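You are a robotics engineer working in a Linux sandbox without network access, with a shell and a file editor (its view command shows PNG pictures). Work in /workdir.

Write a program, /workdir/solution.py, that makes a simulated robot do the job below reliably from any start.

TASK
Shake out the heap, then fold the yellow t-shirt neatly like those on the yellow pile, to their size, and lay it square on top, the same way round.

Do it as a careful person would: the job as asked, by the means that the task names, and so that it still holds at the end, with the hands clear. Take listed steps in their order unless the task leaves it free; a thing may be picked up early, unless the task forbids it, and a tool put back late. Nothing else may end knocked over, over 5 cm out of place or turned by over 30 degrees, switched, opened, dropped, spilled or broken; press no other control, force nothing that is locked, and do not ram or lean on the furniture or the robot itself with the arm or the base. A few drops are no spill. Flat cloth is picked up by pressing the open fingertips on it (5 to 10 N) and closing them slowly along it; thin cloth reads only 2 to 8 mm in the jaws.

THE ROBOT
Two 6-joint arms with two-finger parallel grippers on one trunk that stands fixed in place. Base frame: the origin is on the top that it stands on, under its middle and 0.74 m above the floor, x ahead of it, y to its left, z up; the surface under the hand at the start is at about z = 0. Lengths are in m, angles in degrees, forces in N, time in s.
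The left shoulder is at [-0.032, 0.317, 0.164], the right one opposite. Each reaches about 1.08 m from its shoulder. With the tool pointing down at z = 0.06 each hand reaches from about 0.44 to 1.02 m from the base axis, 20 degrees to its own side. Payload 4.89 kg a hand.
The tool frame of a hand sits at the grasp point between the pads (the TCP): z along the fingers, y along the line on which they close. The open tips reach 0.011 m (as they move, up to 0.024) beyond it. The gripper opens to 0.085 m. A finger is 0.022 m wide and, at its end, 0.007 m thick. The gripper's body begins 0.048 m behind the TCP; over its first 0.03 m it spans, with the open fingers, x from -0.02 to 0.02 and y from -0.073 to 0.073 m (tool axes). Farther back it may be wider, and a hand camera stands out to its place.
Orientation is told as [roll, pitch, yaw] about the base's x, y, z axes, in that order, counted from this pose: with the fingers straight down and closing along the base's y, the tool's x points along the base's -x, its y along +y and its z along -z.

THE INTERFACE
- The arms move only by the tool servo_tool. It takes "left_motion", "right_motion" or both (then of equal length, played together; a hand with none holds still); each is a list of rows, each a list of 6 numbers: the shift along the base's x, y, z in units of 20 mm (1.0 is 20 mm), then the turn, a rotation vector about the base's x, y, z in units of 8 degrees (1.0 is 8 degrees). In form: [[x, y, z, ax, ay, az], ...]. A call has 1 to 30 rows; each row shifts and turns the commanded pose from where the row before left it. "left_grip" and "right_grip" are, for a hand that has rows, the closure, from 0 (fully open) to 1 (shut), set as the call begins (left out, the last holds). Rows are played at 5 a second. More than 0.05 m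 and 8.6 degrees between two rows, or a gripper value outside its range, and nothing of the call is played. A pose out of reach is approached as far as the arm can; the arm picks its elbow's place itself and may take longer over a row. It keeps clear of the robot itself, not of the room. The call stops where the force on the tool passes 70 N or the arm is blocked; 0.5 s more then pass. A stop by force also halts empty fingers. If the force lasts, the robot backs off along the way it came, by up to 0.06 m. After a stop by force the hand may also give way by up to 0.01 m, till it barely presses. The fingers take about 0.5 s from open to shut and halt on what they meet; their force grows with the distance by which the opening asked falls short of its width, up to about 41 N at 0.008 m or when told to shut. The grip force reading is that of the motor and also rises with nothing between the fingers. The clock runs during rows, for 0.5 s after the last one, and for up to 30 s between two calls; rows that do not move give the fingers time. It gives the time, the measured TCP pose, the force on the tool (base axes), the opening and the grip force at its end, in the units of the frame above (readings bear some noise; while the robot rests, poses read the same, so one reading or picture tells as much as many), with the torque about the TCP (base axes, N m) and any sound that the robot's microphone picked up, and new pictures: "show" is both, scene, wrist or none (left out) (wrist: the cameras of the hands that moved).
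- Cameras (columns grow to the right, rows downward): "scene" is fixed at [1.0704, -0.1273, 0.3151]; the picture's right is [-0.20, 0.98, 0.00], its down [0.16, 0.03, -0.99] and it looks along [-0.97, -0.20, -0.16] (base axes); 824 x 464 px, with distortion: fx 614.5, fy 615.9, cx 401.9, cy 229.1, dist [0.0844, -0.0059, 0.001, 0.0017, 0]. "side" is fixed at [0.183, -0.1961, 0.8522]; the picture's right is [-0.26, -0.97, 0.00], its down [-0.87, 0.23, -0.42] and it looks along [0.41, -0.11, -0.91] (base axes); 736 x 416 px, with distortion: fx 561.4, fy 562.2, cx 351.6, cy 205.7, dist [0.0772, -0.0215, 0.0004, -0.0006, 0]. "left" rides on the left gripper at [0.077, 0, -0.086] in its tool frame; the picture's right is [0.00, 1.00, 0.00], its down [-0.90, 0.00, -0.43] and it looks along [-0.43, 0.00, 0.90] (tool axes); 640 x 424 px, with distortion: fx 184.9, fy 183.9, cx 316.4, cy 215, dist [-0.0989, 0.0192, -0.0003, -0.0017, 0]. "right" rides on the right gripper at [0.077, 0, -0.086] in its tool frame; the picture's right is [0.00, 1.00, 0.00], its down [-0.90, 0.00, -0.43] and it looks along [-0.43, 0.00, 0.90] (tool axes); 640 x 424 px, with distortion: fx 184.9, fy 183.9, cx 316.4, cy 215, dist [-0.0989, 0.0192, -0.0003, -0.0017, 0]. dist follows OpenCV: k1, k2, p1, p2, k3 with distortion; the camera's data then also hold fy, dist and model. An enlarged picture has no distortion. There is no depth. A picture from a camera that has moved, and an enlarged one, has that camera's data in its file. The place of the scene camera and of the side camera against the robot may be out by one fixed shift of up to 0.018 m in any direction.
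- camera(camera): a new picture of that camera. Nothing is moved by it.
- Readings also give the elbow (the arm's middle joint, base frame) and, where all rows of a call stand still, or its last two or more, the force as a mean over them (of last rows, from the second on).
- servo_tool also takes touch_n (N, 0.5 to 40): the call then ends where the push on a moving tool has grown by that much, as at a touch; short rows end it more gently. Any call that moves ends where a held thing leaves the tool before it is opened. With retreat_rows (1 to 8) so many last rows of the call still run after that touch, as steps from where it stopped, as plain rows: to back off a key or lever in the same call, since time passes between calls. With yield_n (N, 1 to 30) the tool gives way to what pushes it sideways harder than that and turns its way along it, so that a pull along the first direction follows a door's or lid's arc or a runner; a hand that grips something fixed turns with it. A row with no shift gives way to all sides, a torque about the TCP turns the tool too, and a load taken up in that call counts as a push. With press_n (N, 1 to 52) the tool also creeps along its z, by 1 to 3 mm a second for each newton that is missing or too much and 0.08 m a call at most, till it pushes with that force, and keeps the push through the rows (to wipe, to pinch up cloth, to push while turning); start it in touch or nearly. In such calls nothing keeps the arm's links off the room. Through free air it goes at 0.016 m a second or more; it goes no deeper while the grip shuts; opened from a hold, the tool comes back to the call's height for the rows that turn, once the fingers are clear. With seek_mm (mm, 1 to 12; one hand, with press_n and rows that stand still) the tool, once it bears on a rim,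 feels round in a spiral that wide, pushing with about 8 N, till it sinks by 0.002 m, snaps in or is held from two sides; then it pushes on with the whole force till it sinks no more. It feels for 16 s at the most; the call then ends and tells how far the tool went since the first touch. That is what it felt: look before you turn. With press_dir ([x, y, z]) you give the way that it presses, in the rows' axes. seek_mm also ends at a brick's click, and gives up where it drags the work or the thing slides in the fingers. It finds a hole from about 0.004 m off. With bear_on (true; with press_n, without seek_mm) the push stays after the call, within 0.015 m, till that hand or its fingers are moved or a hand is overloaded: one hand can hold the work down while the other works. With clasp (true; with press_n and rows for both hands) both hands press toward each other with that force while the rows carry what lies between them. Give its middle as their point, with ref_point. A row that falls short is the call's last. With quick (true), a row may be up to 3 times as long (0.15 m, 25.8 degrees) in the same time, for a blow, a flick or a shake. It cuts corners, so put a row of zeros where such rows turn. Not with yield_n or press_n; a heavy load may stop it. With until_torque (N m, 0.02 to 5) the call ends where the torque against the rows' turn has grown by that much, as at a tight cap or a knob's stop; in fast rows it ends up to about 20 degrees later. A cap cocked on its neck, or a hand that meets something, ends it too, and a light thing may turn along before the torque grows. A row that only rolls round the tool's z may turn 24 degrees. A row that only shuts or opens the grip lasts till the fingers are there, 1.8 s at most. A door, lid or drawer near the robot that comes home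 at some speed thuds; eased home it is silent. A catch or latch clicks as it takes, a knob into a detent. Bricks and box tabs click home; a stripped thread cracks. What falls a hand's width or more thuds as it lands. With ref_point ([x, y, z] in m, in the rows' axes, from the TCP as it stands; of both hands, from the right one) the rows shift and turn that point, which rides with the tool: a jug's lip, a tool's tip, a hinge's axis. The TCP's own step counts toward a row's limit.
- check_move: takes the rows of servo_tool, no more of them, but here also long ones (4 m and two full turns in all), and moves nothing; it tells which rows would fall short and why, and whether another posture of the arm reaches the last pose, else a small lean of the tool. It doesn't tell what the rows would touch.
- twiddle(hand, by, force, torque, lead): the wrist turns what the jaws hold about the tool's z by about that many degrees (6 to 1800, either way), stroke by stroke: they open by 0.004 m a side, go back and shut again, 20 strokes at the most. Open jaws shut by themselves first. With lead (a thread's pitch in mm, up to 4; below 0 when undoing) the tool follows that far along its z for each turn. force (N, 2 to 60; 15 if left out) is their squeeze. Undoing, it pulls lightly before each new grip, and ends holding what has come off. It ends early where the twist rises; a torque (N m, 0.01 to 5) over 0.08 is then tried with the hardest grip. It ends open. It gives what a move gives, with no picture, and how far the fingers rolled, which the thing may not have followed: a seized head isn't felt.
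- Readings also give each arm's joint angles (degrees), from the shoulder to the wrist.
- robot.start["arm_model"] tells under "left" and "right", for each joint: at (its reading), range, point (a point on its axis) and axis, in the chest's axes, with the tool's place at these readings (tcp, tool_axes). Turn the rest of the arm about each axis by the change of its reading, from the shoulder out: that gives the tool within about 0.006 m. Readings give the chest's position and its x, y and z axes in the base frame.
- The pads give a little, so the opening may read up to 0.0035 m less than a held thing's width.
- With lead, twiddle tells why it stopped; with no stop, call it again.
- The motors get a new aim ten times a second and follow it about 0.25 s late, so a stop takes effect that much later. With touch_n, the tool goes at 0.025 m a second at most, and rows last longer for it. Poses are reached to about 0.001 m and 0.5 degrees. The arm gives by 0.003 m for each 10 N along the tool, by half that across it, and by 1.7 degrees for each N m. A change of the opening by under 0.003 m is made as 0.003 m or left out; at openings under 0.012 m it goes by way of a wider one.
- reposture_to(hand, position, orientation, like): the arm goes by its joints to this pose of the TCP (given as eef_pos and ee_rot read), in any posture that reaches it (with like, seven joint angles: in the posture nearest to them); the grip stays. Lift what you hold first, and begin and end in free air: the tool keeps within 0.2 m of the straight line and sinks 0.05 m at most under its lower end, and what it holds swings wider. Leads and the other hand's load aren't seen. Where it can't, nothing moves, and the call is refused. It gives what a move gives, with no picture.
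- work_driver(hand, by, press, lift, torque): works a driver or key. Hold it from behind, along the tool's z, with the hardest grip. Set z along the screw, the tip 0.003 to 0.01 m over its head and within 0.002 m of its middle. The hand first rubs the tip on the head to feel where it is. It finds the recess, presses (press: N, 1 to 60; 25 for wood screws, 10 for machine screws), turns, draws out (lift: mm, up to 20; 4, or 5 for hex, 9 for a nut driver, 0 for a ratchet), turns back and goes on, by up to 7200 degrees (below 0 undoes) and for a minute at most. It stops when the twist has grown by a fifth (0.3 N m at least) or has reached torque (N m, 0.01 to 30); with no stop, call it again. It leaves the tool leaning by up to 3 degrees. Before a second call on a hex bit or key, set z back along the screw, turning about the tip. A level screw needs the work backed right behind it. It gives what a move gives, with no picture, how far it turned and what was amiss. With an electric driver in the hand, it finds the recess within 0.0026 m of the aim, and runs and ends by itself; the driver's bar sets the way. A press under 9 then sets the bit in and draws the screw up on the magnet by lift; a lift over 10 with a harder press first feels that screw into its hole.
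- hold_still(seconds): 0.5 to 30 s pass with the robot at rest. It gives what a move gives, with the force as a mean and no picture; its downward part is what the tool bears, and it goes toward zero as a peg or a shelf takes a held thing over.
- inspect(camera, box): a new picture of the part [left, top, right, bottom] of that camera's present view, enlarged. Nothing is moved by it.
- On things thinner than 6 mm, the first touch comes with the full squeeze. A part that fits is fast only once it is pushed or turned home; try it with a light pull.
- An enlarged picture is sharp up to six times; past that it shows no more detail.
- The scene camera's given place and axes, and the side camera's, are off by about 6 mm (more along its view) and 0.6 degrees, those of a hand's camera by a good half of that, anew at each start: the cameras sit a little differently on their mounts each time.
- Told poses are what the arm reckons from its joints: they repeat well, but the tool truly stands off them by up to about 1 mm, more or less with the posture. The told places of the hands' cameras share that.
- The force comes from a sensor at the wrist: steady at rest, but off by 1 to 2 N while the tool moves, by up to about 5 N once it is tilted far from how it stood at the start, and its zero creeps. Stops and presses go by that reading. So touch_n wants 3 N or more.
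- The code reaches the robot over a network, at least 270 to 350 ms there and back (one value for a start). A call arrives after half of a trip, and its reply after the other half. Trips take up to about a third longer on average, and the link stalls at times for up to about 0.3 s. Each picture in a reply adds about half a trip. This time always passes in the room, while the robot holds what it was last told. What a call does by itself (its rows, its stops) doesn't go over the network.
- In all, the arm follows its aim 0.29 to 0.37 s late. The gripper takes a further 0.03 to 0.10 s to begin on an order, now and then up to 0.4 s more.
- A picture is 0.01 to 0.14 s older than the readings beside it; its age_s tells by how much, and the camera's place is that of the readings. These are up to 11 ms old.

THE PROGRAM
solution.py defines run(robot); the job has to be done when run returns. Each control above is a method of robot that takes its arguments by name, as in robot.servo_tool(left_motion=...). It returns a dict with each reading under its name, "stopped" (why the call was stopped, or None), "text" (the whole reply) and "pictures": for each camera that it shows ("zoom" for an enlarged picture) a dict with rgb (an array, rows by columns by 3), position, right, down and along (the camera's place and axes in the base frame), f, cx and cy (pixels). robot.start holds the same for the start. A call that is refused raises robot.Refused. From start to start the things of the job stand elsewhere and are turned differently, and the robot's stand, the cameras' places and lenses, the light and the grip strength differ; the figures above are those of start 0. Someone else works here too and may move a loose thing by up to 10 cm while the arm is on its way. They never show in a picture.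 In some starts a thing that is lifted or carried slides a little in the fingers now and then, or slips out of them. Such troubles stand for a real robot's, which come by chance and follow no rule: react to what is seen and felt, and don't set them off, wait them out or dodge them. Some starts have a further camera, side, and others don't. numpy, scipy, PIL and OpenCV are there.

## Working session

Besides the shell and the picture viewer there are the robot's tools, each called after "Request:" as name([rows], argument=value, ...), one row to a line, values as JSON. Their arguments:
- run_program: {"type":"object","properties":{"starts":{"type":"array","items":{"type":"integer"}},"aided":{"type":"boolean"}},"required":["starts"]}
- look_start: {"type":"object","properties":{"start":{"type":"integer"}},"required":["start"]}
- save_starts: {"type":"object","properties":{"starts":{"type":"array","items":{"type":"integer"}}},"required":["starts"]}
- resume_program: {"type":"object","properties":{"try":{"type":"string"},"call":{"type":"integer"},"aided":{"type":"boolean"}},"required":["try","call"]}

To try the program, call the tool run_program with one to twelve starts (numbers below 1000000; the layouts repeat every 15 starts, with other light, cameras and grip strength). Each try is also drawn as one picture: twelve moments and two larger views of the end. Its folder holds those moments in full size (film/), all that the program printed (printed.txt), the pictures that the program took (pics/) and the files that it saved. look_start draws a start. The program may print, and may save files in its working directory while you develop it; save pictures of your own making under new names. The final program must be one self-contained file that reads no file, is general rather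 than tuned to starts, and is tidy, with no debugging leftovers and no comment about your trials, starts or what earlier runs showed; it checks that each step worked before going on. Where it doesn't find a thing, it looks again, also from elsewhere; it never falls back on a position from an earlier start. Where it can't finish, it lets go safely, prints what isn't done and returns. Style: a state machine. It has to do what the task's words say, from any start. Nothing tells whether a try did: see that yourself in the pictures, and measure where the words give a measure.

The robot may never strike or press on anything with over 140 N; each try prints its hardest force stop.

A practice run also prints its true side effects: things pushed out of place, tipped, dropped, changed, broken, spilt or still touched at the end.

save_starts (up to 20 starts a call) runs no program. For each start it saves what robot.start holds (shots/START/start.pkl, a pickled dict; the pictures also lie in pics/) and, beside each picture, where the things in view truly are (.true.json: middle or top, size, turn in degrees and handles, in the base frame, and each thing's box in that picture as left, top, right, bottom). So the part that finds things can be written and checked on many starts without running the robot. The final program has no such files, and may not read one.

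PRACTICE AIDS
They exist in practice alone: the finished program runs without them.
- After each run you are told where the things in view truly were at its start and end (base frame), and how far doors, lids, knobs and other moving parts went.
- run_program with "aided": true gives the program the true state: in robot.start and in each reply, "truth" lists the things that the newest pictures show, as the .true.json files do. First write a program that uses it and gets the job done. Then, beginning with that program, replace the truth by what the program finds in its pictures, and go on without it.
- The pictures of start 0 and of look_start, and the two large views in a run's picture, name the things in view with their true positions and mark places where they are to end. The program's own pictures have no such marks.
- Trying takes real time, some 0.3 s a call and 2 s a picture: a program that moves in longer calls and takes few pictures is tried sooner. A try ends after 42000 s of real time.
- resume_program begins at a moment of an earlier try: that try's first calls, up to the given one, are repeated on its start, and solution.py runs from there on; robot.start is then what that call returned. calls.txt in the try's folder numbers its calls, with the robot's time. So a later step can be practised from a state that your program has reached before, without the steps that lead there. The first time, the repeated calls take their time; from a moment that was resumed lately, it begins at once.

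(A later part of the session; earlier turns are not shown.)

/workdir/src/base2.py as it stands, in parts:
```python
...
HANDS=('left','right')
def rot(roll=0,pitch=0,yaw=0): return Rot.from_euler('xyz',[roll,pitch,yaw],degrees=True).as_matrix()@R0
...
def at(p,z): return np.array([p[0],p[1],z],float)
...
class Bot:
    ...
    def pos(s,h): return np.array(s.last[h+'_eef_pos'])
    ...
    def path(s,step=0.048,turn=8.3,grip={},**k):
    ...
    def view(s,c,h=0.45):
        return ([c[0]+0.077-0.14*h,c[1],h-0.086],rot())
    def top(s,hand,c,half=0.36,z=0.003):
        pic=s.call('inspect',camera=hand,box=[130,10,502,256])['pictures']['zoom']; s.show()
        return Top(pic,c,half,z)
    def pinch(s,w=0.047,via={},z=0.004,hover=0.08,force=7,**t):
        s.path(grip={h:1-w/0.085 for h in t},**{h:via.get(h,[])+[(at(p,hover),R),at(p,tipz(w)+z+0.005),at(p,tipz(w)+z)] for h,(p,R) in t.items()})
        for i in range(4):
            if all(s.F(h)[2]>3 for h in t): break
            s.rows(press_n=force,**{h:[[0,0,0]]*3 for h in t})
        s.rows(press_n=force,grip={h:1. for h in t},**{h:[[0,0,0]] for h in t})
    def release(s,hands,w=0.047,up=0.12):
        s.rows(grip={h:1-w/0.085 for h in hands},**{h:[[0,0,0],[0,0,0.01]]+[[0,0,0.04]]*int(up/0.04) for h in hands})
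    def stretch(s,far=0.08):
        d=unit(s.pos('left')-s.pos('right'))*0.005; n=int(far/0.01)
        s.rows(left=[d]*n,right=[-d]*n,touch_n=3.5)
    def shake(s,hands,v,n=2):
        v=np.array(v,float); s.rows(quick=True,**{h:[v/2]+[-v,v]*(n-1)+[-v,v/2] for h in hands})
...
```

```bash
cd /workdir; cat src/base2.py; cat src/e6.py
```

```text
import math
import numpy as np, cv2
from scipy.spatial.transform import Rotation as Rot
R0=np.diag([-1.,1.,-1.])
HANDS=('left','right')
def rot(roll=0,pitch=0,yaw=0): return Rot.from_euler('xyz',[roll,pitch,yaw],degrees=True).as_matrix()@R0
LOG=open('log.txt','w')
def log(*a): print(*a,file=LOG,flush=True)
def unit(v): v=np.asarray(v,float); return v/max(np.linalg.norm(v),1e-9)
def at(p,z): return np.array([p[0],p[1],z],float)
def tipz(w): return float(np.interp(w,[0,0.02,0.047,0.065,0.085],[0.024,0.0238,0.021,0.0175,0.011]))
def yawof(d,near=0):
    a=math.degrees(math.atan2(d[1],d[0]))-90
    return (a-near+90)%180-90+near
def project(p,P):
    d=np.asarray(P,float)-np.asarray(p['position'])
    z=d@np.asarray(p['along']); ok=z>1e-3; z=np.where(ok,z,1e-3)
    x=d@np.asarray(p['right'])/z; y=d@np.asarray(p['down'])/z
    if p.get('dist') is not None:
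        r2=x*x+y*y; k1,k2,p1,p2,k3=p['dist']; ok&=r2<9
        s=1+k1*r2+k2*r2*r2+k3*r2**3
        x,y=x*s+2*p1*x*y+p2*(r2+2*x*x),y*s+p1*(r2+2*y*y)+2*p2*x*y
    return np.stack([np.where(ok,p['f']*x+p['cx'],-1e4),np.where(ok,p.get('fy',p['f'])*y+p['cy'],-1e4)],-1)
class Top:
    def __init__(s,pic,c,half,z=0.003,res=0.0015):
        n=int(2*half/res); s.res=res; s.o=np.array(c[:2],float)+half
        s.xy=s.world(np.stack(np.meshgrid(np.arange(n),np.arange(n)),-1))
        uv=project(pic,np.dstack([s.xy,np.full((n,n),z)])).astype(np.float32)
        s.rgb=cv2.remap(pic['rgb'],uv[...,0],uv[...,1],cv2.INTER_LINEAR)
        f=cv2.GaussianBlur(s.rgb,(0,0),0.7).astype(np.float32); m=f[...,:2].max(-1)
        s.yellow=((m-f[...,2])>0.48*m)&(m>35)
    def world(s,px): return s.o-np.asarray(px,float)[...,::-1]*s.res
    def pixel(s,xy): return ((s.o-np.asarray(xy,float)[...,:2])/s.res)[...,::-1]
    def blob(s,near):
        m=cv2.morphologyEx(s.yellow.astype(np.uint8),cv2.MORPH_OPEN,np.ones((3,3)))
        cs=[c for c in cv2.findContours(m,cv2.RETR_EXTERNAL,cv2.CHAIN_APPROX_NONE)[0] if cv2.contourArea(c)*s.res**2>0.004]
        c=max(cs,key=lambda c:cv2.pointPolygonTest(c,tuple(map(float,s.pixel(near))),True))
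        s.mask=cv2.drawContours(np.zeros_like(m),[c],0,1,-1)>0
        s.outline=s.world(c[:,0]); return s.outline
class Bot:
    def __init__(s,robot):
        s.r=robot; s.last=robot.start; s.n=0; s.truth=None; s.pile=None; s.note(robot.start); s.cmd={}; s.sync()
    def sync(s,hands=HANDS):
        for h in hands: s.cmd[h]=(s.pos(h),s.R(h))
    def note(s,o):
        for t in o.get('truth',[]) or []:
            if t['name']=='yellow t-shirt': s.truth=t
            if t['name'].startswith('folded') and t['centre'][2]>0.02: s.pile=t
    def pos(s,h): return np.array(s.last[h+'_eef_pos'])
    def R(s,h): return rot(*s.last[h+'_ee_rot'])
    def F(s,h): return np.array(s.last[h+'_force'])
    def call(s,name,**k):
        o=getattr(s.r,name)(**k); s.n+=1; s.note(o)
        if 'left_eef_pos' in o: s.last=o
        L=s.last
        f=lambda h:f"{h[0]}={np.round(L[h+'_eef_pos'],3).tolist()} {np.round(L[h+'_ee_rot']).astype(int).tolist()} w={L[h+'_grip_width']} F={np.round(L[h+'_force']).astype(int).tolist()}"
        if name in('camera','inspect'): log(f"#{s.n} {name}")
        else: log(f"#{s.n} t={L['clock']} {o.get('stopped') or ''} {f('left')} {f('right')}".replace(', ',','))
        return o
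    def play(s,rows,grip={},**k):
        N=len(next(iter(rows.values())))
        for j in range(0,N,30):
            a=dict(k)
            if j+30<N: a.pop('show',None)
            for h in rows:
                rr=np.array(rows[h][j:j+30],float)
                a[h+'_motion']=(rr/([0.02]*3+[8]*3)).tolist()
                if h in grip: a[h+'_grip']=grip[h]
                p,R=s.cmd[h]
                for r in rr: p=p+r[:3]; R=Rot.from_rotvec(r[3:],degrees=True).as_matrix()@R
                s.cmd[h]=(p,R)
            o=s.call('servo_tool',**a)
            if o['stopped']: s.sync(); break
            for h in rows:
                if np.linalg.norm(s.cmd[h][0]-s.pos(h))>0.025 and 'press_n' not in k:
                    log(o['text']); raise RuntimeError('short')
                if 'press_n' in k: s.cmd[h]=(s.pos(h)-s.F(h)*[0,0,0.0003],s.cmd[h][1])
                elif np.linalg.norm(s.F(h))<2.5 and np.linalg.norm(s.cmd[h][0]-s.pos(h))>0.004:
                    log('   drift',h,np.round(s.cmd[h][0]-s.pos(h),4)); s.sync([h])
        return o
    def path(s,step=0.048,turn=8.3,grip={},**k):
        tg={h:k.pop(h) for h in HANDS if h in k}
        cur={h:s.cmd[h] for h in tg}; rows={h:[] for h in tg}
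        for i in range(max(map(len,tg.values()))):
            n=1;d={}
            for h in tg:
                w=tg[h][i] if i<len(tg[h]) else None
                p,R=(None,None) if w is None else (w if isinstance(w,tuple) else (w,None))
                p=cur[h][0] if p is None else np.array(p,float); R=cur[h][1] if R is None else R
                d[h]=(p-cur[h][0],Rot.from_matrix(R@cur[h][1].T).as_rotvec(degrees=True)); cur[h]=(p,R)
                st=step[i] if isinstance(step,list) else step
                n=max(n,math.ceil(np.linalg.norm(d[h][0])/st),math.ceil(np.linalg.norm(d[h][1])/turn))
            for h in tg: rows[h]+=[np.r_[d[h][0]/n,d[h][1]/n]]*n
        return s.play(rows,grip,**k)
    def rows(s,grip={},**k):
        return s.play({h:[list(r)+[0]*(6-len(r)) for r in k.pop(h)] for h in HANDS if h in k},grip,**k)
    def show(s):
        if s.truth: log('   TRUTH',str({k:s.truth[k] for k in('own_corners','neck','lies_open','top_z') if k in s.truth}).replace(', ',','))
    def view(s,c,h=0.45):
        return ([c[0]+0.077-0.14*h,c[1],h-0.086],rot())
    def top(s,hand,c,half=0.36,z=0.003):
        pic=s.call('inspect',camera=hand,box=[130,10,502,256])['pictures']['zoom']; s.show()
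        return Top(pic,c,half,z)
    def pinch(s,w=0.047,via={},z=0.004,hover=0.08,force=7,**t):
        s.path(grip={h:1-w/0.085 for h in t},**{h:via.get(h,[])+[(at(p,hover),R),at(p,tipz(w)+z+0.005),at(p,tipz(w)+z)] for h,(p,R) in t.items()})
        for i in range(4):
            if all(s.F(h)[2]>3 for h in t): break
            s.rows(press_n=force,**{h:[[0,0,0]]*3 for h in t})
        s.rows(press_n=force,grip={h:1. for h in t},**{h:[[0,0,0]] for h in t})
    def release(s,hands,w=0.047,up=0.12):
        s.rows(grip={h:1-w/0.085 for h in hands},**{h:[[0,0,0],[0,0,0.01]]+[[0,0,0.04]]*int(up/0.04) for h in hands})
    def stretch(s,far=0.08):
        d=unit(s.pos('left')-s.pos('right'))*0.005; n=int(far/0.01)
        s.rows(left=[d]*n,right=[-d]*n,touch_n=3.5)
    def shake(s,hands,v,n=2):
        v=np.array(v,float); s.rows(quick=True,**{h:[v/2]+[-v,v]*(n-1)+[-v,v/2] for h in hands})
def tip(T,p,r=0.035):
    near=T.xy[T.mask]; near=near[np.linalg.norm(near-p,axis=1)<r]
    return unit(near.mean(0)-p)
def turned(a): return Rot.from_euler('z',a,degrees=True).as_matrix()
def run(robot):
    b=Bot(robot)
    k=np.array(b.truth['own_corners'])[:,:2]
    log(k)
    H,S=k[0],k[3]
    if k[1][1]<k[0][1]: H=k[1]
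    if k[2][1]<k[3][1]: S=k[2]
    t={'left':(H+[-0.013,0.016],rot(0,0,-90+90)),'right':(S+[0.012,0.018],rot())}
    t['left']=(t['left'][0],rot(0,0,0))
    b.pinch(w=0.04,via={'left':[([0.5,0.3,0.2],None)],'right':[(at(t['right'][0],0.2),None)]},**t)
    b.path(left=[at(t['left'][0],0.15),([0.56,0.16,0.35],rot(0,0,45)),([0.55,0.29,0.46],rot(0,0,90))],right=[at(t['right'][0],0.15),([0.40,-0.05,0.4],rot(0,0,45)),([0.55,0.01,0.53],rot(0,0,90))])
    b.stretch(0.06)
    b.shake(HANDS,[0.10,0,0])
    l,r=b.pos('left'),b.pos('right'); d=np.linalg.norm(l-r)-0.006
    dy=math.sqrt(d*d-0.075**2); yl=0.31; yr=yl-dy
    b.path(left=[[0.63,yl,0.42],[0.31,yl,0.03],[0.29,yl,0.03]],right=[[0.63,yr,0.49],[0.27,yr,0.07],[0.215,yr,0.03]])
    b.release(HANDS,0.04)
    c=[0.45,0.1]
    b.path(left=[[0.35,0.35,0.2],([0.35,0.55,0.3],rot())],right=[None,b.view(c,0.5)],grip={'right':0})
    b.top('right',c)
```

```bash
cd /workdir; cat src/e4.py; cat tools/geo.py tools/m5.py tools/m3.py; cat runs/009_start14/log.txt; cat runs/009_start14/calls.txt | cut -c1-150; ls runs/007_start14 runs/007_start14/pics
```

```text
def run(robot):
    b=Bot(robot)
    c=np.array(b.truth['centre'])
    v={0.374:0,0.375:1,0.379:2,0.386:3,0.39:4,0.409:5,0.323:6,0.292:7,0.282:8,0.276:9,0.269:10,0.275:11}[round(c[0],3)]
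    across=v%2
    b.path(right=[([0.42,-0.3,0.35],rot())],left=[b.view(c+[0.05,0,0])])
    T=b.top('left',c); o=T.blob(c); m=T.xy[T.mask].mean(0)
    p=o[np.argmax(np.linalg.norm(o-m,axis=1)+0.3*(o-m)@unit(m-[0.06,0.42]))]; d=tip(T,p); p=p+d*0.016
    log('pick',p,d)
    b.pinch(left=(p,rot(0,0,yawof(d if not across else [d[1],-d[0]]))))
    b.path(left=[at(p,0.2),([0.46,0.0,0.55],rot())])
    b.shake(['left'],[0,0.12,0],3)
    b.path(left=[[0.46,-0.08,0.47],[0.46,0.36,0.04]],right=[([0.42,-0.4,0.35],rot()),b.view([0.46,0.0])])
    T=b.top('right',[0.46,0.1]); o=T.blob([0.46,0.2]); g=b.pos('left')[:2]
    q=o[np.argmax(np.linalg.norm(o-g,axis=1))]; d=tip(T,q); q=q+d*0.016; l=np.linalg.norm(q-g)
    log('far',q,d,l)
    b.pinch(right=(q,rot(0,0,yawof(d if not across else [d[1],-d[0]]))))
    b.path(left=[[0.46,0.33,0.2],([0.52,0.14+l/2-0.005,0.44],rot())],right=[at(q,0.2),([0.52,0.14-l/2+0.005,0.44],None)])
    b.stretch()
    b.shake(HANDS,[0.12,0,0])
    yl,yr=b.pos('left')[1]-0.005,b.pos('right')[1]+0.005
    b.path(left=[[0.64,yl,0.36],[0.32,yl,0.035]],right=[[0.64,yr,0.36],[0.32,yr,0.035]])
    b.release(HANDS)
    c=[0.45,0.14]
    b.path(left=[([0.3,0.55,0.3],rot())],right=[b.view(c)],grip={'right':0})
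    T=b.top('right',c); T.blob(c)
    k=np.array(b.truth['own_corners'])[:,:2]; neck=np.array(b.truth['neck'][:2]); m=T.xy[T.mask].mean(0)
    mode=['hem','shoulder','hem','sleeve','hem','shoulder'][v//2]
    log('mode',mode)
    if mode=='hem':
        pts=[k[0],k[1]]; e=unit(k[1]-k[0]); ds=[unit(unit(k[2]-k[0])+e),unit(unit(k[3]-k[1])-e)]; W=0.29;L=0.44
    elif mode=='sleeve':
        pts=[k[2],k[3]]; ds=[tip(T,x) for x in pts]; W=0.46;L=0.34
    else:
        o=T.outline; pts=[]
        for x in k[2:]:
            g=neck+unit(x-neck)*0.14; pts.append(o[np.argmin(np.linalg.norm(o-g,axis=1))])
        ds=[tip(T,x) for x in pts]; W=0.26;L=0.39
    i=0 if pts[0][1]>pts[1][1] else 1
    t={}
    for h,j in zip(HANDS,(i,1-i)):
        d=ds[j]; t[h]=(pts[j]+0.016*d,rot(0,0,yawof(d if not across else [d[1],-d[0]])))
    b.pinch(via={'left':[([0.35,0.45,0.2],None)],'right':[(at(t['right'][0],0.2),None)]},**t)
    a=math.degrees(math.atan2(*(t['left'][0]-t['right'][0])[::-1]))-90
    Rz=Rot.from_euler('z',-a,degrees=True).as_matrix()
    w=min(W-0.02,np.linalg.norm(t['left'][0]-t['right'][0]))
    b.path(left=[at(t['left'][0],0.15),([0.52,0.14+w/2,0.52],Rz@b.cmd['left'][1])],right=[at(t['right'][0],0.15),([0.52,0.14-w/2,0.52],Rz@b.cmd['right'][1])])
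    b.stretch(0.12)
    b.shake(HANDS,[0.12,0,0])
    yl,yr=b.pos('left')[1]-0.003,b.pos('right')[1]+0.003
    b.path(left=[[0.66,yl,L+0.05],[0.66,yl,L-0.02],[0.25,yl,0.03]],right=[[0.66,yr,L+0.05],[0.66,yr,L-0.02],[0.25,yr,0.03]])
    b.release(HANDS)
    b.path(left=[([0.3,0.55,0.3],rot())],right=[b.view(c,0.5)],grip={'right':0})
    b.top('right',c)
import numpy as np,cv2,pickle,json
from PIL import Image
def project(p,P):
    P=np.asarray(P,float); d=P-np.asarray(p['position'])
    z=d@np.asarray(p['along']); zz=np.where(z>1e-3,z,1e-3)
    x=d@np.asarray(p['right'])/zz; y=d@np.asarray(p['down'])/zz
    ok=z>1e-3
    r2=x*x+y*y
    if 'dist' in p and p['dist'] is not None:
        k1,k2,p1,p2,k3=p['dist']
        ok&=r2<9
        s=1+k1*r2+k2*r2*r2+k3*r2**3
        x,y=x*s+2*p1*x*y+p2*(r2+2*x*x),y*s+p1*(r2+2*y*y)+2*p2*x*y
    u=p['f']*x+p['cx']; v=p.get('fy',p['f'])*y+p['cy']
    return np.stack([np.where(ok,u,-1e4),np.where(ok,v,-1e4)],-1)
def ortho(p,x0=-0.3,x1=1.0,y0=-1.0,y1=0.8,res=0.002,z=0):
    # image up = +x, image left = +y
    xs=np.arange(x1,x0,-res); ys=np.arange(y1,y0,-res)
    X,Y=np.meshgrid(xs,ys,indexing='ij')
    uv=project(p,np.stack([X,Y,np.full_like(X,z)],-1)).astype(np.float32)
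    return cv2.remap(p['rgb'],uv[...,0],uv[...,1],cv2.INTER_LINEAR)
def grid(im,x0=-0.3,x1=1.0,y0=-1.0,y1=0.8,res=0.002,step=0.1):
    im=im.copy()
    for x in np.arange(np.ceil(x0/step)*step,x1+1e-6,step):
        r=int(round((x1-x)/res)); ov=im.copy(); cv2.line(ov,(0,r),(im.shape[1],r),(0,255,255),1); im=cv2.addWeighted(ov,.3,im,.7,0); cv2.putText(im,f'{x:.1f}',(0,r),0,.4,(255,0,0))
    for y in np.arange(np.ceil(y0/step)*step,y1+1e-6,step):
        c=int(round((y1-y)/res)); ov=im.copy(); cv2.line(ov,(c,0),(c,im.shape[0]),(0,255,255),1); im=cv2.addWeighted(ov,.3,im,.7,0); cv2.putText(im,f'{y:.1f}',(c,12),0,.4,(255,0,0))
    return im
def loadpic(path):
    p=json.load(open(path[:-4]+'.json')); p['rgb']=np.array(Image.open(path).convert('RGB')); return p
import sys,glob;sys.path.insert(0,'tools')
from geo import *
# usage: m5.py run n [x0 x1 y0 y1 res]
d=sys.argv[1]; n=int(sys.argv[2]); box=[float(v) for v in sys.argv[3:]] or [0.1,0.72,-0.25,0.42,0.0014]
ims=[ortho(loadpic(f),*box) for f in sorted(glob.glob(f'runs/{d}/pics/*_zoom.png'))[-n:]]
k=min(4,len(ims))
while len(ims)%k: ims.append(ims[0]*0)
Image.fromarray(np.vstack([np.hstack(ims[i:i+k]) for i in range(0,len(ims),k)])).save('view/o.png')
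import sys,glob;sys.path.insert(0,'tools')
from geo import *
idx=int(sys.argv[1]); ims=[]
for d in sys.argv[2:]:
    f=sorted(glob.glob(f'runs/{d}/pics/*_zoom.png'))[idx]
    im=ortho(loadpic(f),0.12,0.76,-0.2,0.47,0.0017).copy(); cv2.putText(im,d,(5,20),0,.6,(255,0,0),2); ims.append(im)
n=4 if len(ims)>6 else 3
while len(ims)%n: ims.append(ims[0]*0)
Image.fromarray(np.vstack([np.hstack(ims[i:i+n]) for i in range(0,len(ims),n)])).save('view/o.png')
[[ 0.601 -0.028]
 [ 0.602  0.29 ]
 [ 0.325  0.355]
 [ 0.322 -0.087]]
#1 t=56.3  l=[0.588,-0.012,0.026] [0,0,0] w=0.0408 F=[0,0,1] r=[0.334,-0.069,0.026] [0,0,0] w=0.0403 F=[0,0,2]
#2 t=57.9  l=[0.588,-0.012,0.024] [0,0,0] w=0.0408 F=[-1,0,6] r=[0.334,-0.069,0.025] [0,0,0] w=0.0403 F=[0,-1,7]
#3 t=59.9  l=[0.589,-0.012,0.026] [0,0,0] w=0.0031 F=[0,0,7] r=[0.335,-0.068,0.027] [0,0,0] w=0.0041 F=[1,1,8]
#4 t=64.0  l=[0.549,0.29,0.459] [0,0,90] w=0.0031 F=[0,-1,0] r=[0.549,0.009,0.53] [0,0,90] w=0.0036 F=[0,1,0]
#5 t=65.8 stopped in row 5 (left hand): the force on the tool changed by as much as was asked; the commanded pose now lies on the row's line,as far along as the tool got l=[0.548,0.301,0.457] [0,0,90] w=0.0031 F=[0,-2,1] r=[0.549,-0.001,0.532] [0,0,90] w=0.0036 F=[0,3,-1]
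#6 t=67.3  l=[0.599,0.3,0.457] [0,0,90] w=0.0031 F=[-1,-3,1] r=[0.573,-0.002,0.531] [0,0,90] w=0.0036 F=[0,4,0]
clock: 67.3
left_eef_pos: [0.599, 0.3004, 0.4566]
left_ee_rot: [-0.1, -0.1, 89.8]
left_force: [-1.3, -3.0, 1.0]
left_moment: [-0.17, -0.14, -0.06]
left_grip_width: 0.0031
left_finger_force: 40.2
left_joint angles: [-1.5, 8.1, 0.0, 65.1, 73.3, 90.1, 88.3]
left_elbow: [0.12, 0.415, 0.5848]
right_eef_pos: [0.573, -0.0021, 0.531]
right_ee_rot: [-0.4, -0.4, 90.0]
right_force: [0.3, 4.0, -0.4]
right_moment: [0.08, -0.05, -0.05]
right_grip_width: 0.0036
right_finger_force: 40.5
right_joint angles: [27.4, 41.0, 0.0, 1.9, 43.4, 89.8, -62.6]
right_elbow: [0.3039, -0.2851, 0.485]
right hand out of reach, approached as far as the arm can: row 1 (row 1: joint 3 at its end (1 is at the shoulder); short by 0.026 m and 0.0 degrees)
left joints allow a turn about the tool's z of: [260.0, -80.0]
right joints allow a turn about the tool's z of: [230.0, -110.0]
chest position: [0.0001, -0.0, 0.164]
chest axes: [[1.0, 0.0, 0.0], [0.0, 1.0, 0.0], [0.0, 0.0, 1.0]]
1 2.4 s servo_tool
2 2.7 s inspect
3 6.5 s servo_tool
4 8.1 s servo_tool
5 9.7 s servo_tool
6 11.4 s servo_tool
7 13.5 s servo_tool
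8 17.7 s servo_tool
9 21.1 s servo_tool
10 25.2 s servo_tool
11 25.6 s inspect
12 28.4 s servo_tool
13 30.0 s servo_tool
14 31.6 s servo_tool
15 33.2 s servo_tool
16 35.0 s servo_tool
17 38.0 s servo_tool
18 40.3 s servo_tool
19 42.3 s servo_tool
20 46.1 s servo_tool
21 48.5 s servo_tool
22 51.1 s servo_tool
23 51.5 s inspect
24 56.3 s servo_tool
25 57.9 s servo_tool
26 59.9 s servo_tool
27 64.0 s servo_tool
28 65.8 s servo_tool
29 67.3 s servo_tool
runs/007_start14:
calls.txt
film
film.png
log.txt
pics
printed.txt
solution.py

runs/007_start14/pics:
000_left.json
000_left.png
000_right.json
000_right.png
000_scene.json
000_scene.png
000_side.json
000_side.png
002_zoom.json
002_zoom.png
014_zoom.json
014_zoom.png
031_zoom.json
031_zoom.png
048_zoom.json
048_zoom.png
```

```bash
cd /workdir; python tools/m3.py -1 007_start1 007_start3 007_start4 007_start5 007_start8 007_start9 007_start10 007_start11 007_start12 007_start13 007_start14 2>&1 | tail -3
```

```text
(no output)
```

```bash
cd /workdir; python tools/m3.py 2 007_start1 007_start3 007_start4 007_start5 007_start8 007_start9 007_start10 007_start11 007_start12 007_start13 007_start14 2>&1 | tail -3; grep -rn "UTC" runs/*/printed.txt | head
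```

```text
(no output)
```

View /workdir/view/o.png

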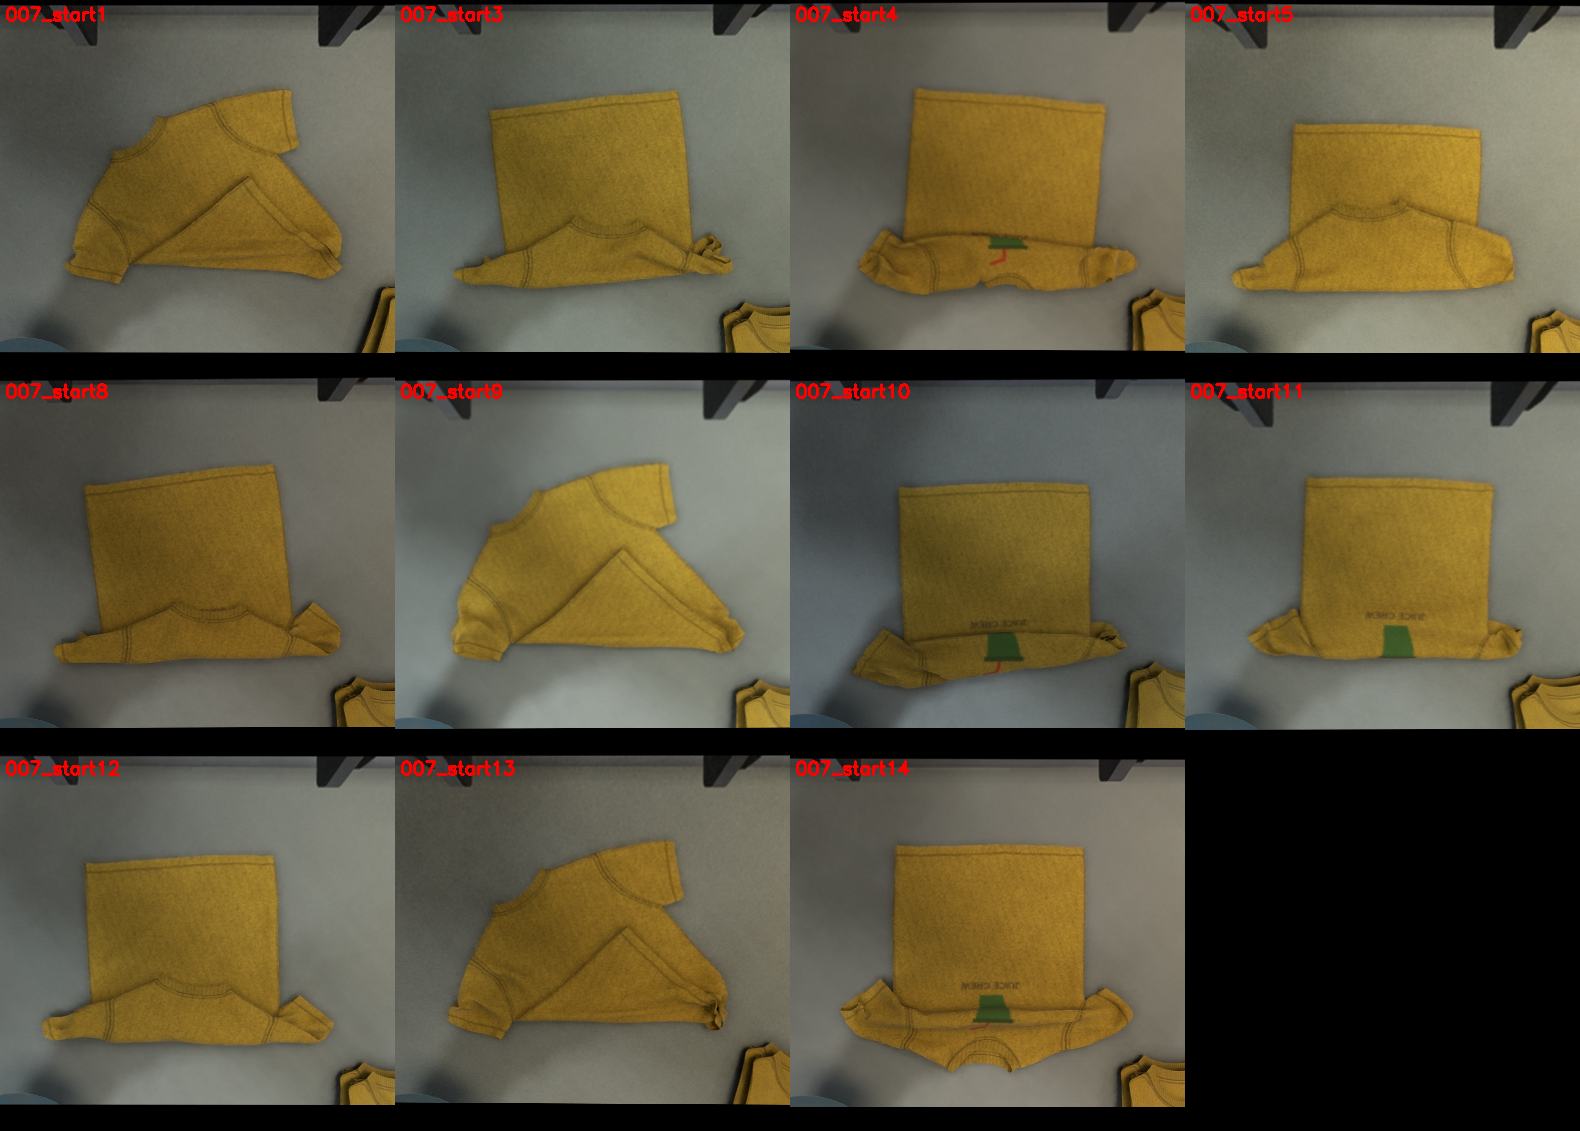

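View /workdir/runs/007_start14/film.png

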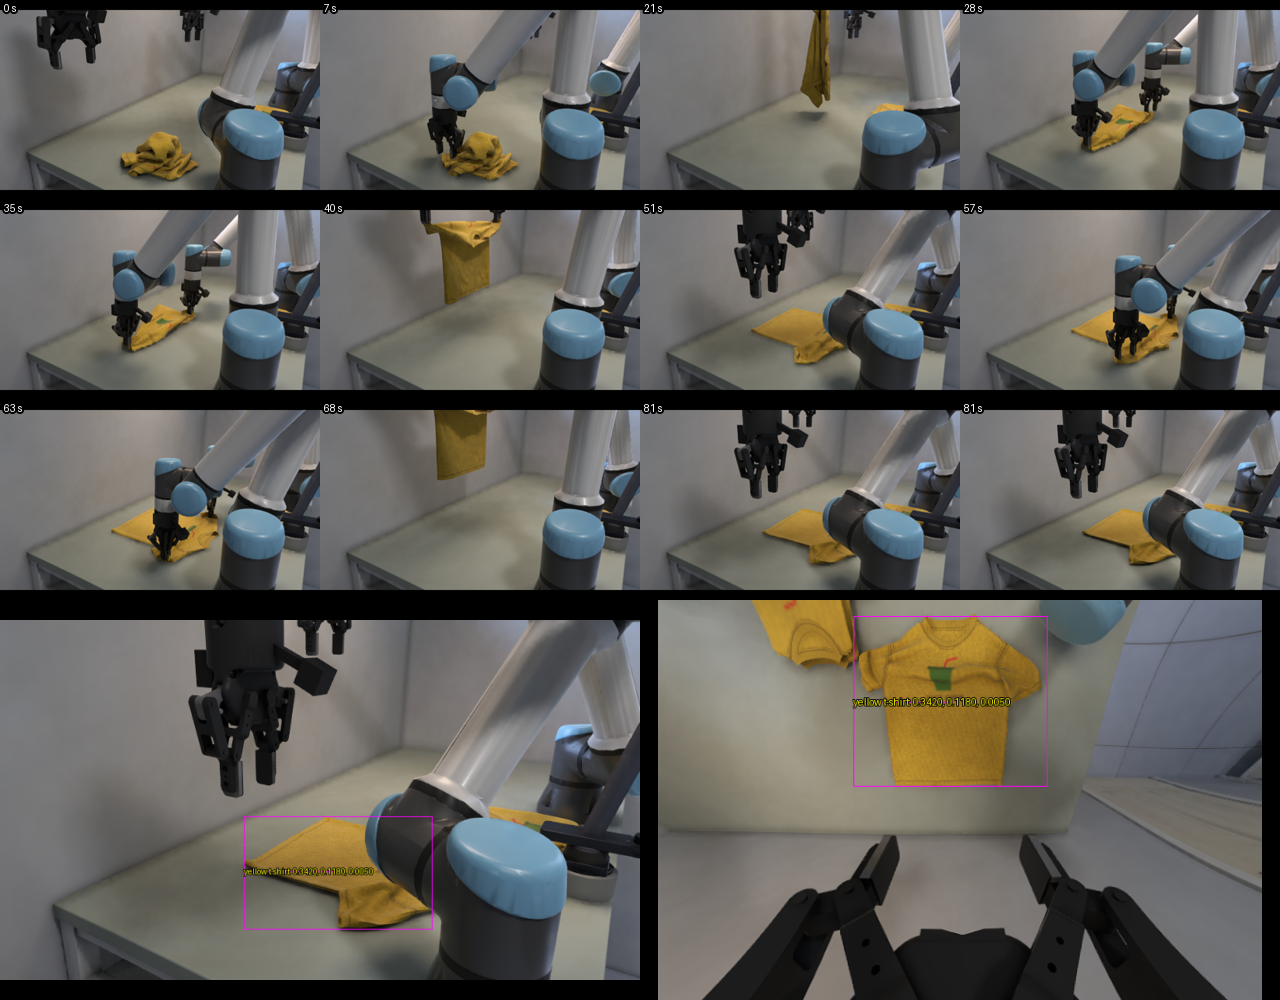

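```bash
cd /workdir
cat > src/e7.py <<'E'
def tilt(a): return Rot.from_euler('y',-a,degrees=True).as_matrix()
def run(robot):
    b=Bot(robot)
    k=np.array(b.truth['own_corners'])[:,:2]
    H,S=k[0],k[3]
    t={'left':(H+[-0.013,0.016],rot()),'right':(S+[0.012,0.018],rot())}
    b.pinch(w=0.04,via={'left':[([0.5,0.3,0.2],None)],'right':[(at(t['right'][0],0.2),None)]},**t)
    R=rot(0,0,90); Rt=tilt(30)@R
    b.path(left=[at(t['left'][0],0.15),([0.56,0.16,0.35],rot(0,0,45)),([0.57,0.31,0.53],Rt)],right=[at(t['right'][0],0.15),([0.40,-0.05,0.4],rot(0,0,45)),([0.57,0.015,0.53],Rt)])
    b.stretch(0.06)
    b.shake(HANDS,[0.10,0,0])
    l,r=b.pos('left'),b.pos('right'); d=np.linalg.norm(l-r)-0.006
    yl=0.30; yr=yl-d
    b.path(left=[[0.67,yl,0.50],[0.67,yl,0.44],([0.26,yl,0.09],R),[0.21,yl,0.03]],right=[[0.67,yr,0.50],[0.67,yr,0.44],([0.26,yr,0.09],R),[0.21,yr,0.03]])
    b.release(HANDS,0.04)
    c=[0.42,0.1]
    b.path(left=[[0.35,0.35,0.2],([0.35,0.55,0.3],rot())],right=[None,b.view(c,0.5)],grip={'right':0})
    b.top('right',c)
E
cat src/base2.py src/e7.py > solution.py
```

```text
(no output)
```

Request:
resume_program(try="007_start14", call=23, aided=true)

```text
start 14: the program crashed; ended at 74 s after 7 calls; force stops 0; side effects: tee is still touched; picture: runs/010_start14/film.png
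truly, at the start (base frame, m): yellow t-shirt middle [0.323, 0.371, 0.032], its own corners (two of the hem, then the upper outer ends) [[0.317, 0.292, 0.001], [0.319, 0.365, 0.001], [0.428, 0.407, 0.001], [0.239, 0.327, 0.001]], the middle of its top edge [0.357, 0.451, 0.005], 21% lying open
truly, at the end (base frame, m): yellow t-shirt middle [0.376, 0.106, 0.011], its own corners (two of the hem, then the upper outer ends) [[0.238, 0.311, 0.04], [0.495, 0.331, 0.002], [0.593, 0.091, 0.001], [0.248, -0.034, 0.021]], the middle of its top edge [0.427, -0.064, 0.002], 79% lying open; folded yellow t-shirt middle [0.147, -0.173, 0.01], turned -93.0 degrees; folded yellow t-shirt middle [0.137, -0.176, 0.031], turned -91.0 degrees
Traceback (most recent call last):
  File "solution.py", line 133, in run
    b.path(left=[[0.67,yl,0.50],[0.67,yl,0.44],([0.26,yl,0.09],R),[0.21,yl,0.03]],right=[[0.67,yr,0.50],[0.67,yr,0.44],([0.26,yr,0.09],R),[0.21,yr,0.03]])
    ~~~~~~^^^^^^^^^^^^^^^^^^^^^^^^^^^^^^^^^^^^^^^^^^^^^^^^^^^^^^^^^^^^^^^^^^^^^^^^^^^^^^^^^^^^^^^^^^^^^^^^^^^^^^^^^^^^^^^^^^^^^^^^^^^^^^^^^^^^^^^^^^^^^^^^
  File "solution.py", line 94, in path
    return s.play(rows,grip,**k)
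           ~~~~~~^^^^^^^^^^^^^^^
  File "solution.py", line 76, in play
    log(o['text']); raise RuntimeError('short')
                    ^^^^^^^^^^^^^^^^^^^^^^^^^^^
RuntimeError: short
```

```bash
cd /workdir; cat runs/010_start14/log.txt | cut -c1-260
```

```text
#1 t=56.3  l=[0.589,-0.012,0.025] [0,0,0] w=0.0408 F=[0,0,1] r=[0.334,-0.069,0.026] [0,0,0] w=0.0403 F=[0,0,2]
#2 t=57.9  l=[0.589,-0.012,0.024] [0,0,0] w=0.0408 F=[-2,0,7] r=[0.334,-0.069,0.026] [0,0,0] w=0.0403 F=[0,-1,6]
#3 t=60.3  l=[0.59,-0.012,0.025] [0,0,0] w=0.0031 F=[0,1,7] r=[0.335,-0.068,0.027] [0,0,0] w=0.0036 F=[1,1,5]
#4 t=64.6  l=[0.568,0.31,0.528] [-30,0,90] w=0.0031 F=[-1,0,0] r=[0.57,0.015,0.53] [-30,0,90] w=0.0036 F=[0,1,0]
#5 t=66.7 stopped in row 5 (right hand): the force on the tool changed by as much as was asked; the commanded pose now lies on the row's line,as far along as the tool got l=[0.568,0.322,0.527] [-30,0,90] w=0.0031 F=[-1,-3,0] r=[0.57,0.003,0.53] [-30,-1,90] w=0
#6 t=68.6  l=[0.568,0.322,0.528] [-30,0,90] w=0.0031 F=[-1,-3,0] r=[0.57,0.003,0.53] [-30,0,90] w=0.0036 F=[0,3,0]
#7 t=73.3  l=[0.237,0.3,0.063] [0,0,90] w=0.0031 F=[0,-3,0] r=[0.235,-0.013,0.06] [-1,0,90] w=0.0036 F=[1,4,1]
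clock: 73.3
left_eef_pos: [0.237, 0.2997, 0.0634]
left_ee_rot: [-0.3, 0.2, 89.9]
left_force: [-0.2, -3.4, 0.3]
left_moment: [-0.02, -0.1, 0.0]
left_grip_width: 0.0031
left_finger_force: 41.2
left_joint angles: [-4.9, -42.5, 0.0, 158.6, 116.4, 89.8, 85.1]
left_elbow: [-0.2251, 0.389, 0.4778]
left hand out of reach, approached as far as the arm can: row 18 (row 18: the arm would meet the robot's body; short by 0.004 m and 0.0 degrees)
right_eef_pos: [0.235, -0.0134, 0.0601]
right_ee_rot: [-0.6, 0.4, 90.2]
right_force: [1.1, 3.6, 0.6]
right_moment: [0.1, 0.02, 0.0]
right_grip_width: 0.0036
right_finger_force: 40.5
right_joint angles: [49.5, 7.0, 0.0, 129.4, 136.5, 90.7, -40.7]
right_elbow: [0.0881, -0.3759, 0.586]
left joints allow a turn about the tool's z of: [50.0, -90.0]
right joints allow a turn about the tool's z of: [210.0, -130.0]
chest position: [0.0001, -0.0, 0.164]
chest axes: [[1.0, 0.0001, 0.0], [-0.0001, 1.0, 0.0], [0.0, 0.0, 1.0]]
```

View /workdir/runs/010_start14/film.png

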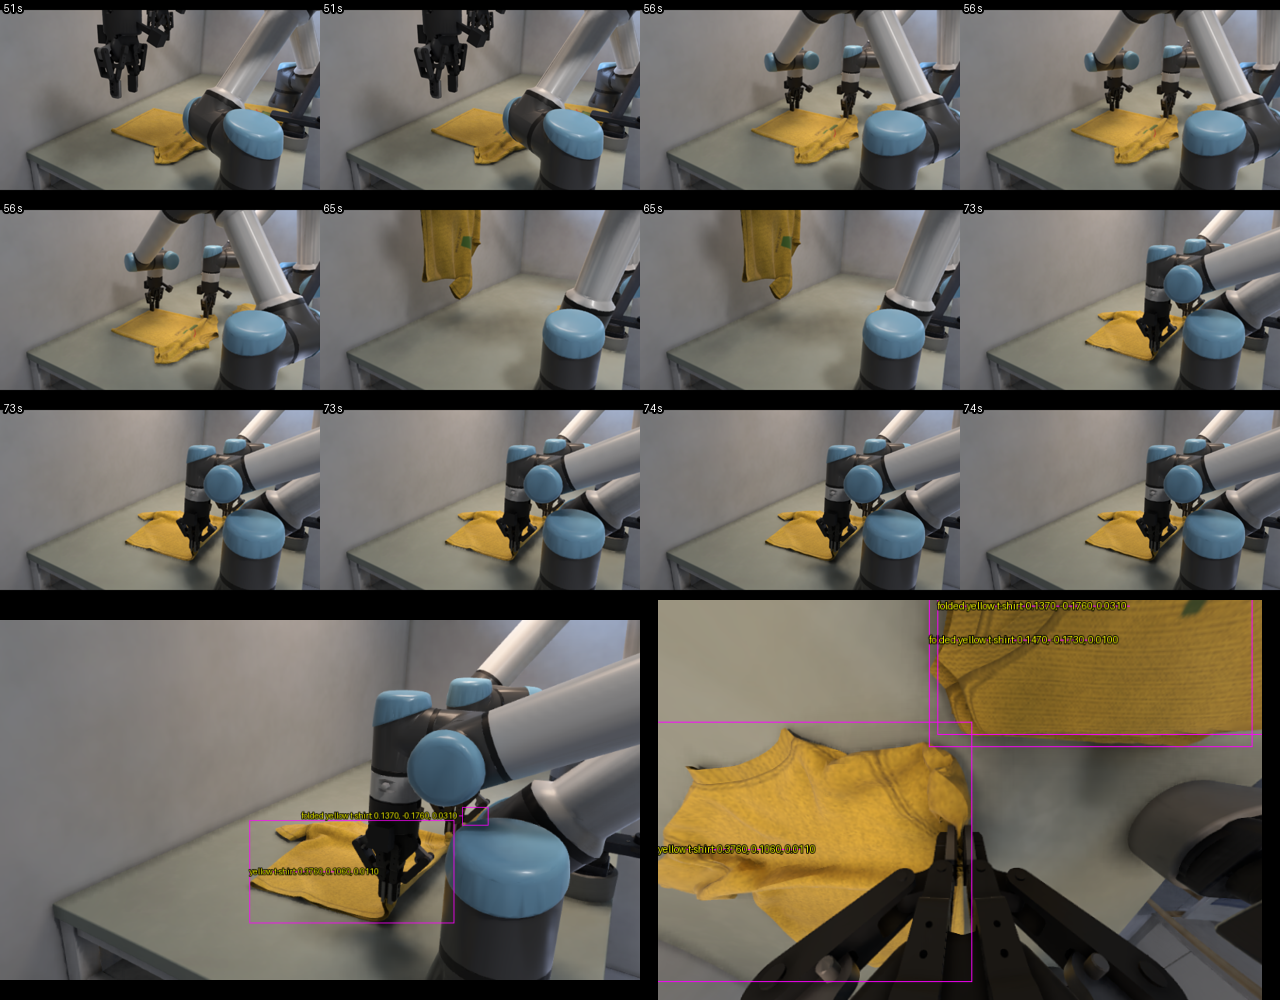

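```bash
cd /workdir
python - <<'E'
import pickle,numpy as np
from PIL import Image
ims=[]
for s in (0,7,14,2):
    d=pickle.load(open(f'shots/{s}/start.pkl','rb'))
    row=[Image.fromarray(d['pictures'][c]['rgb']) for c in ('scene','side','right')]
    row=[np.array(r.resize((int(r.width*330/r.height),330))) for r in row]
    ims.append(np.hstack(row))
w=max(i.shape[1] for i in ims)
Image.fromarray(np.vstack([np.pad(i,((0,0),(0,w-i.shape[1]),(0,0))) for i in ims])).save('view/o.png')
print(d['arm_model']['right'])
E
```

```text
{'at': [0.4, 14.58, 0.0, 84.41, 99.01, 89.99, 0.44], 'range': [[-170.0, 170.0], [-95.0, 112.0], [0.0, 0.0], [2.0, 164.0], [-66.0, 273.0], [-170.0, 170.0], [-175.0, 175.0]], 'point': [[0.06, -0.42, 0.0], [0.059, -0.282, 0.0], [0.059, -0.282, 0.0], [0.1669, -0.4123, 0.4113], [0.5541, -0.4096, 0.3501], [0.5532, -0.2826, 0.3501], [0.6533, -0.2819, 0.2501]], 'axis': [[0.0, 0.0, 1.0], [-0.0069, 1.0, 0.0], [0.0, 0.0, 0.0], [-0.0069, 1.0, 0.0], [0.0069, -1.0, 0.0], [-1.0, -0.0069, -0.0002], [0.0002, 0.0001, -1.0]], 'slides': [False, False, False, False, False, False, False], 'tcp': [0.6533, -0.2819, 0.108], 'tool_axes': [[-1.0, 0.0007, -0.0002], [0.0007, 1.0, 0.0001], [0.0002, 0.0001, -1.0]]}
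```

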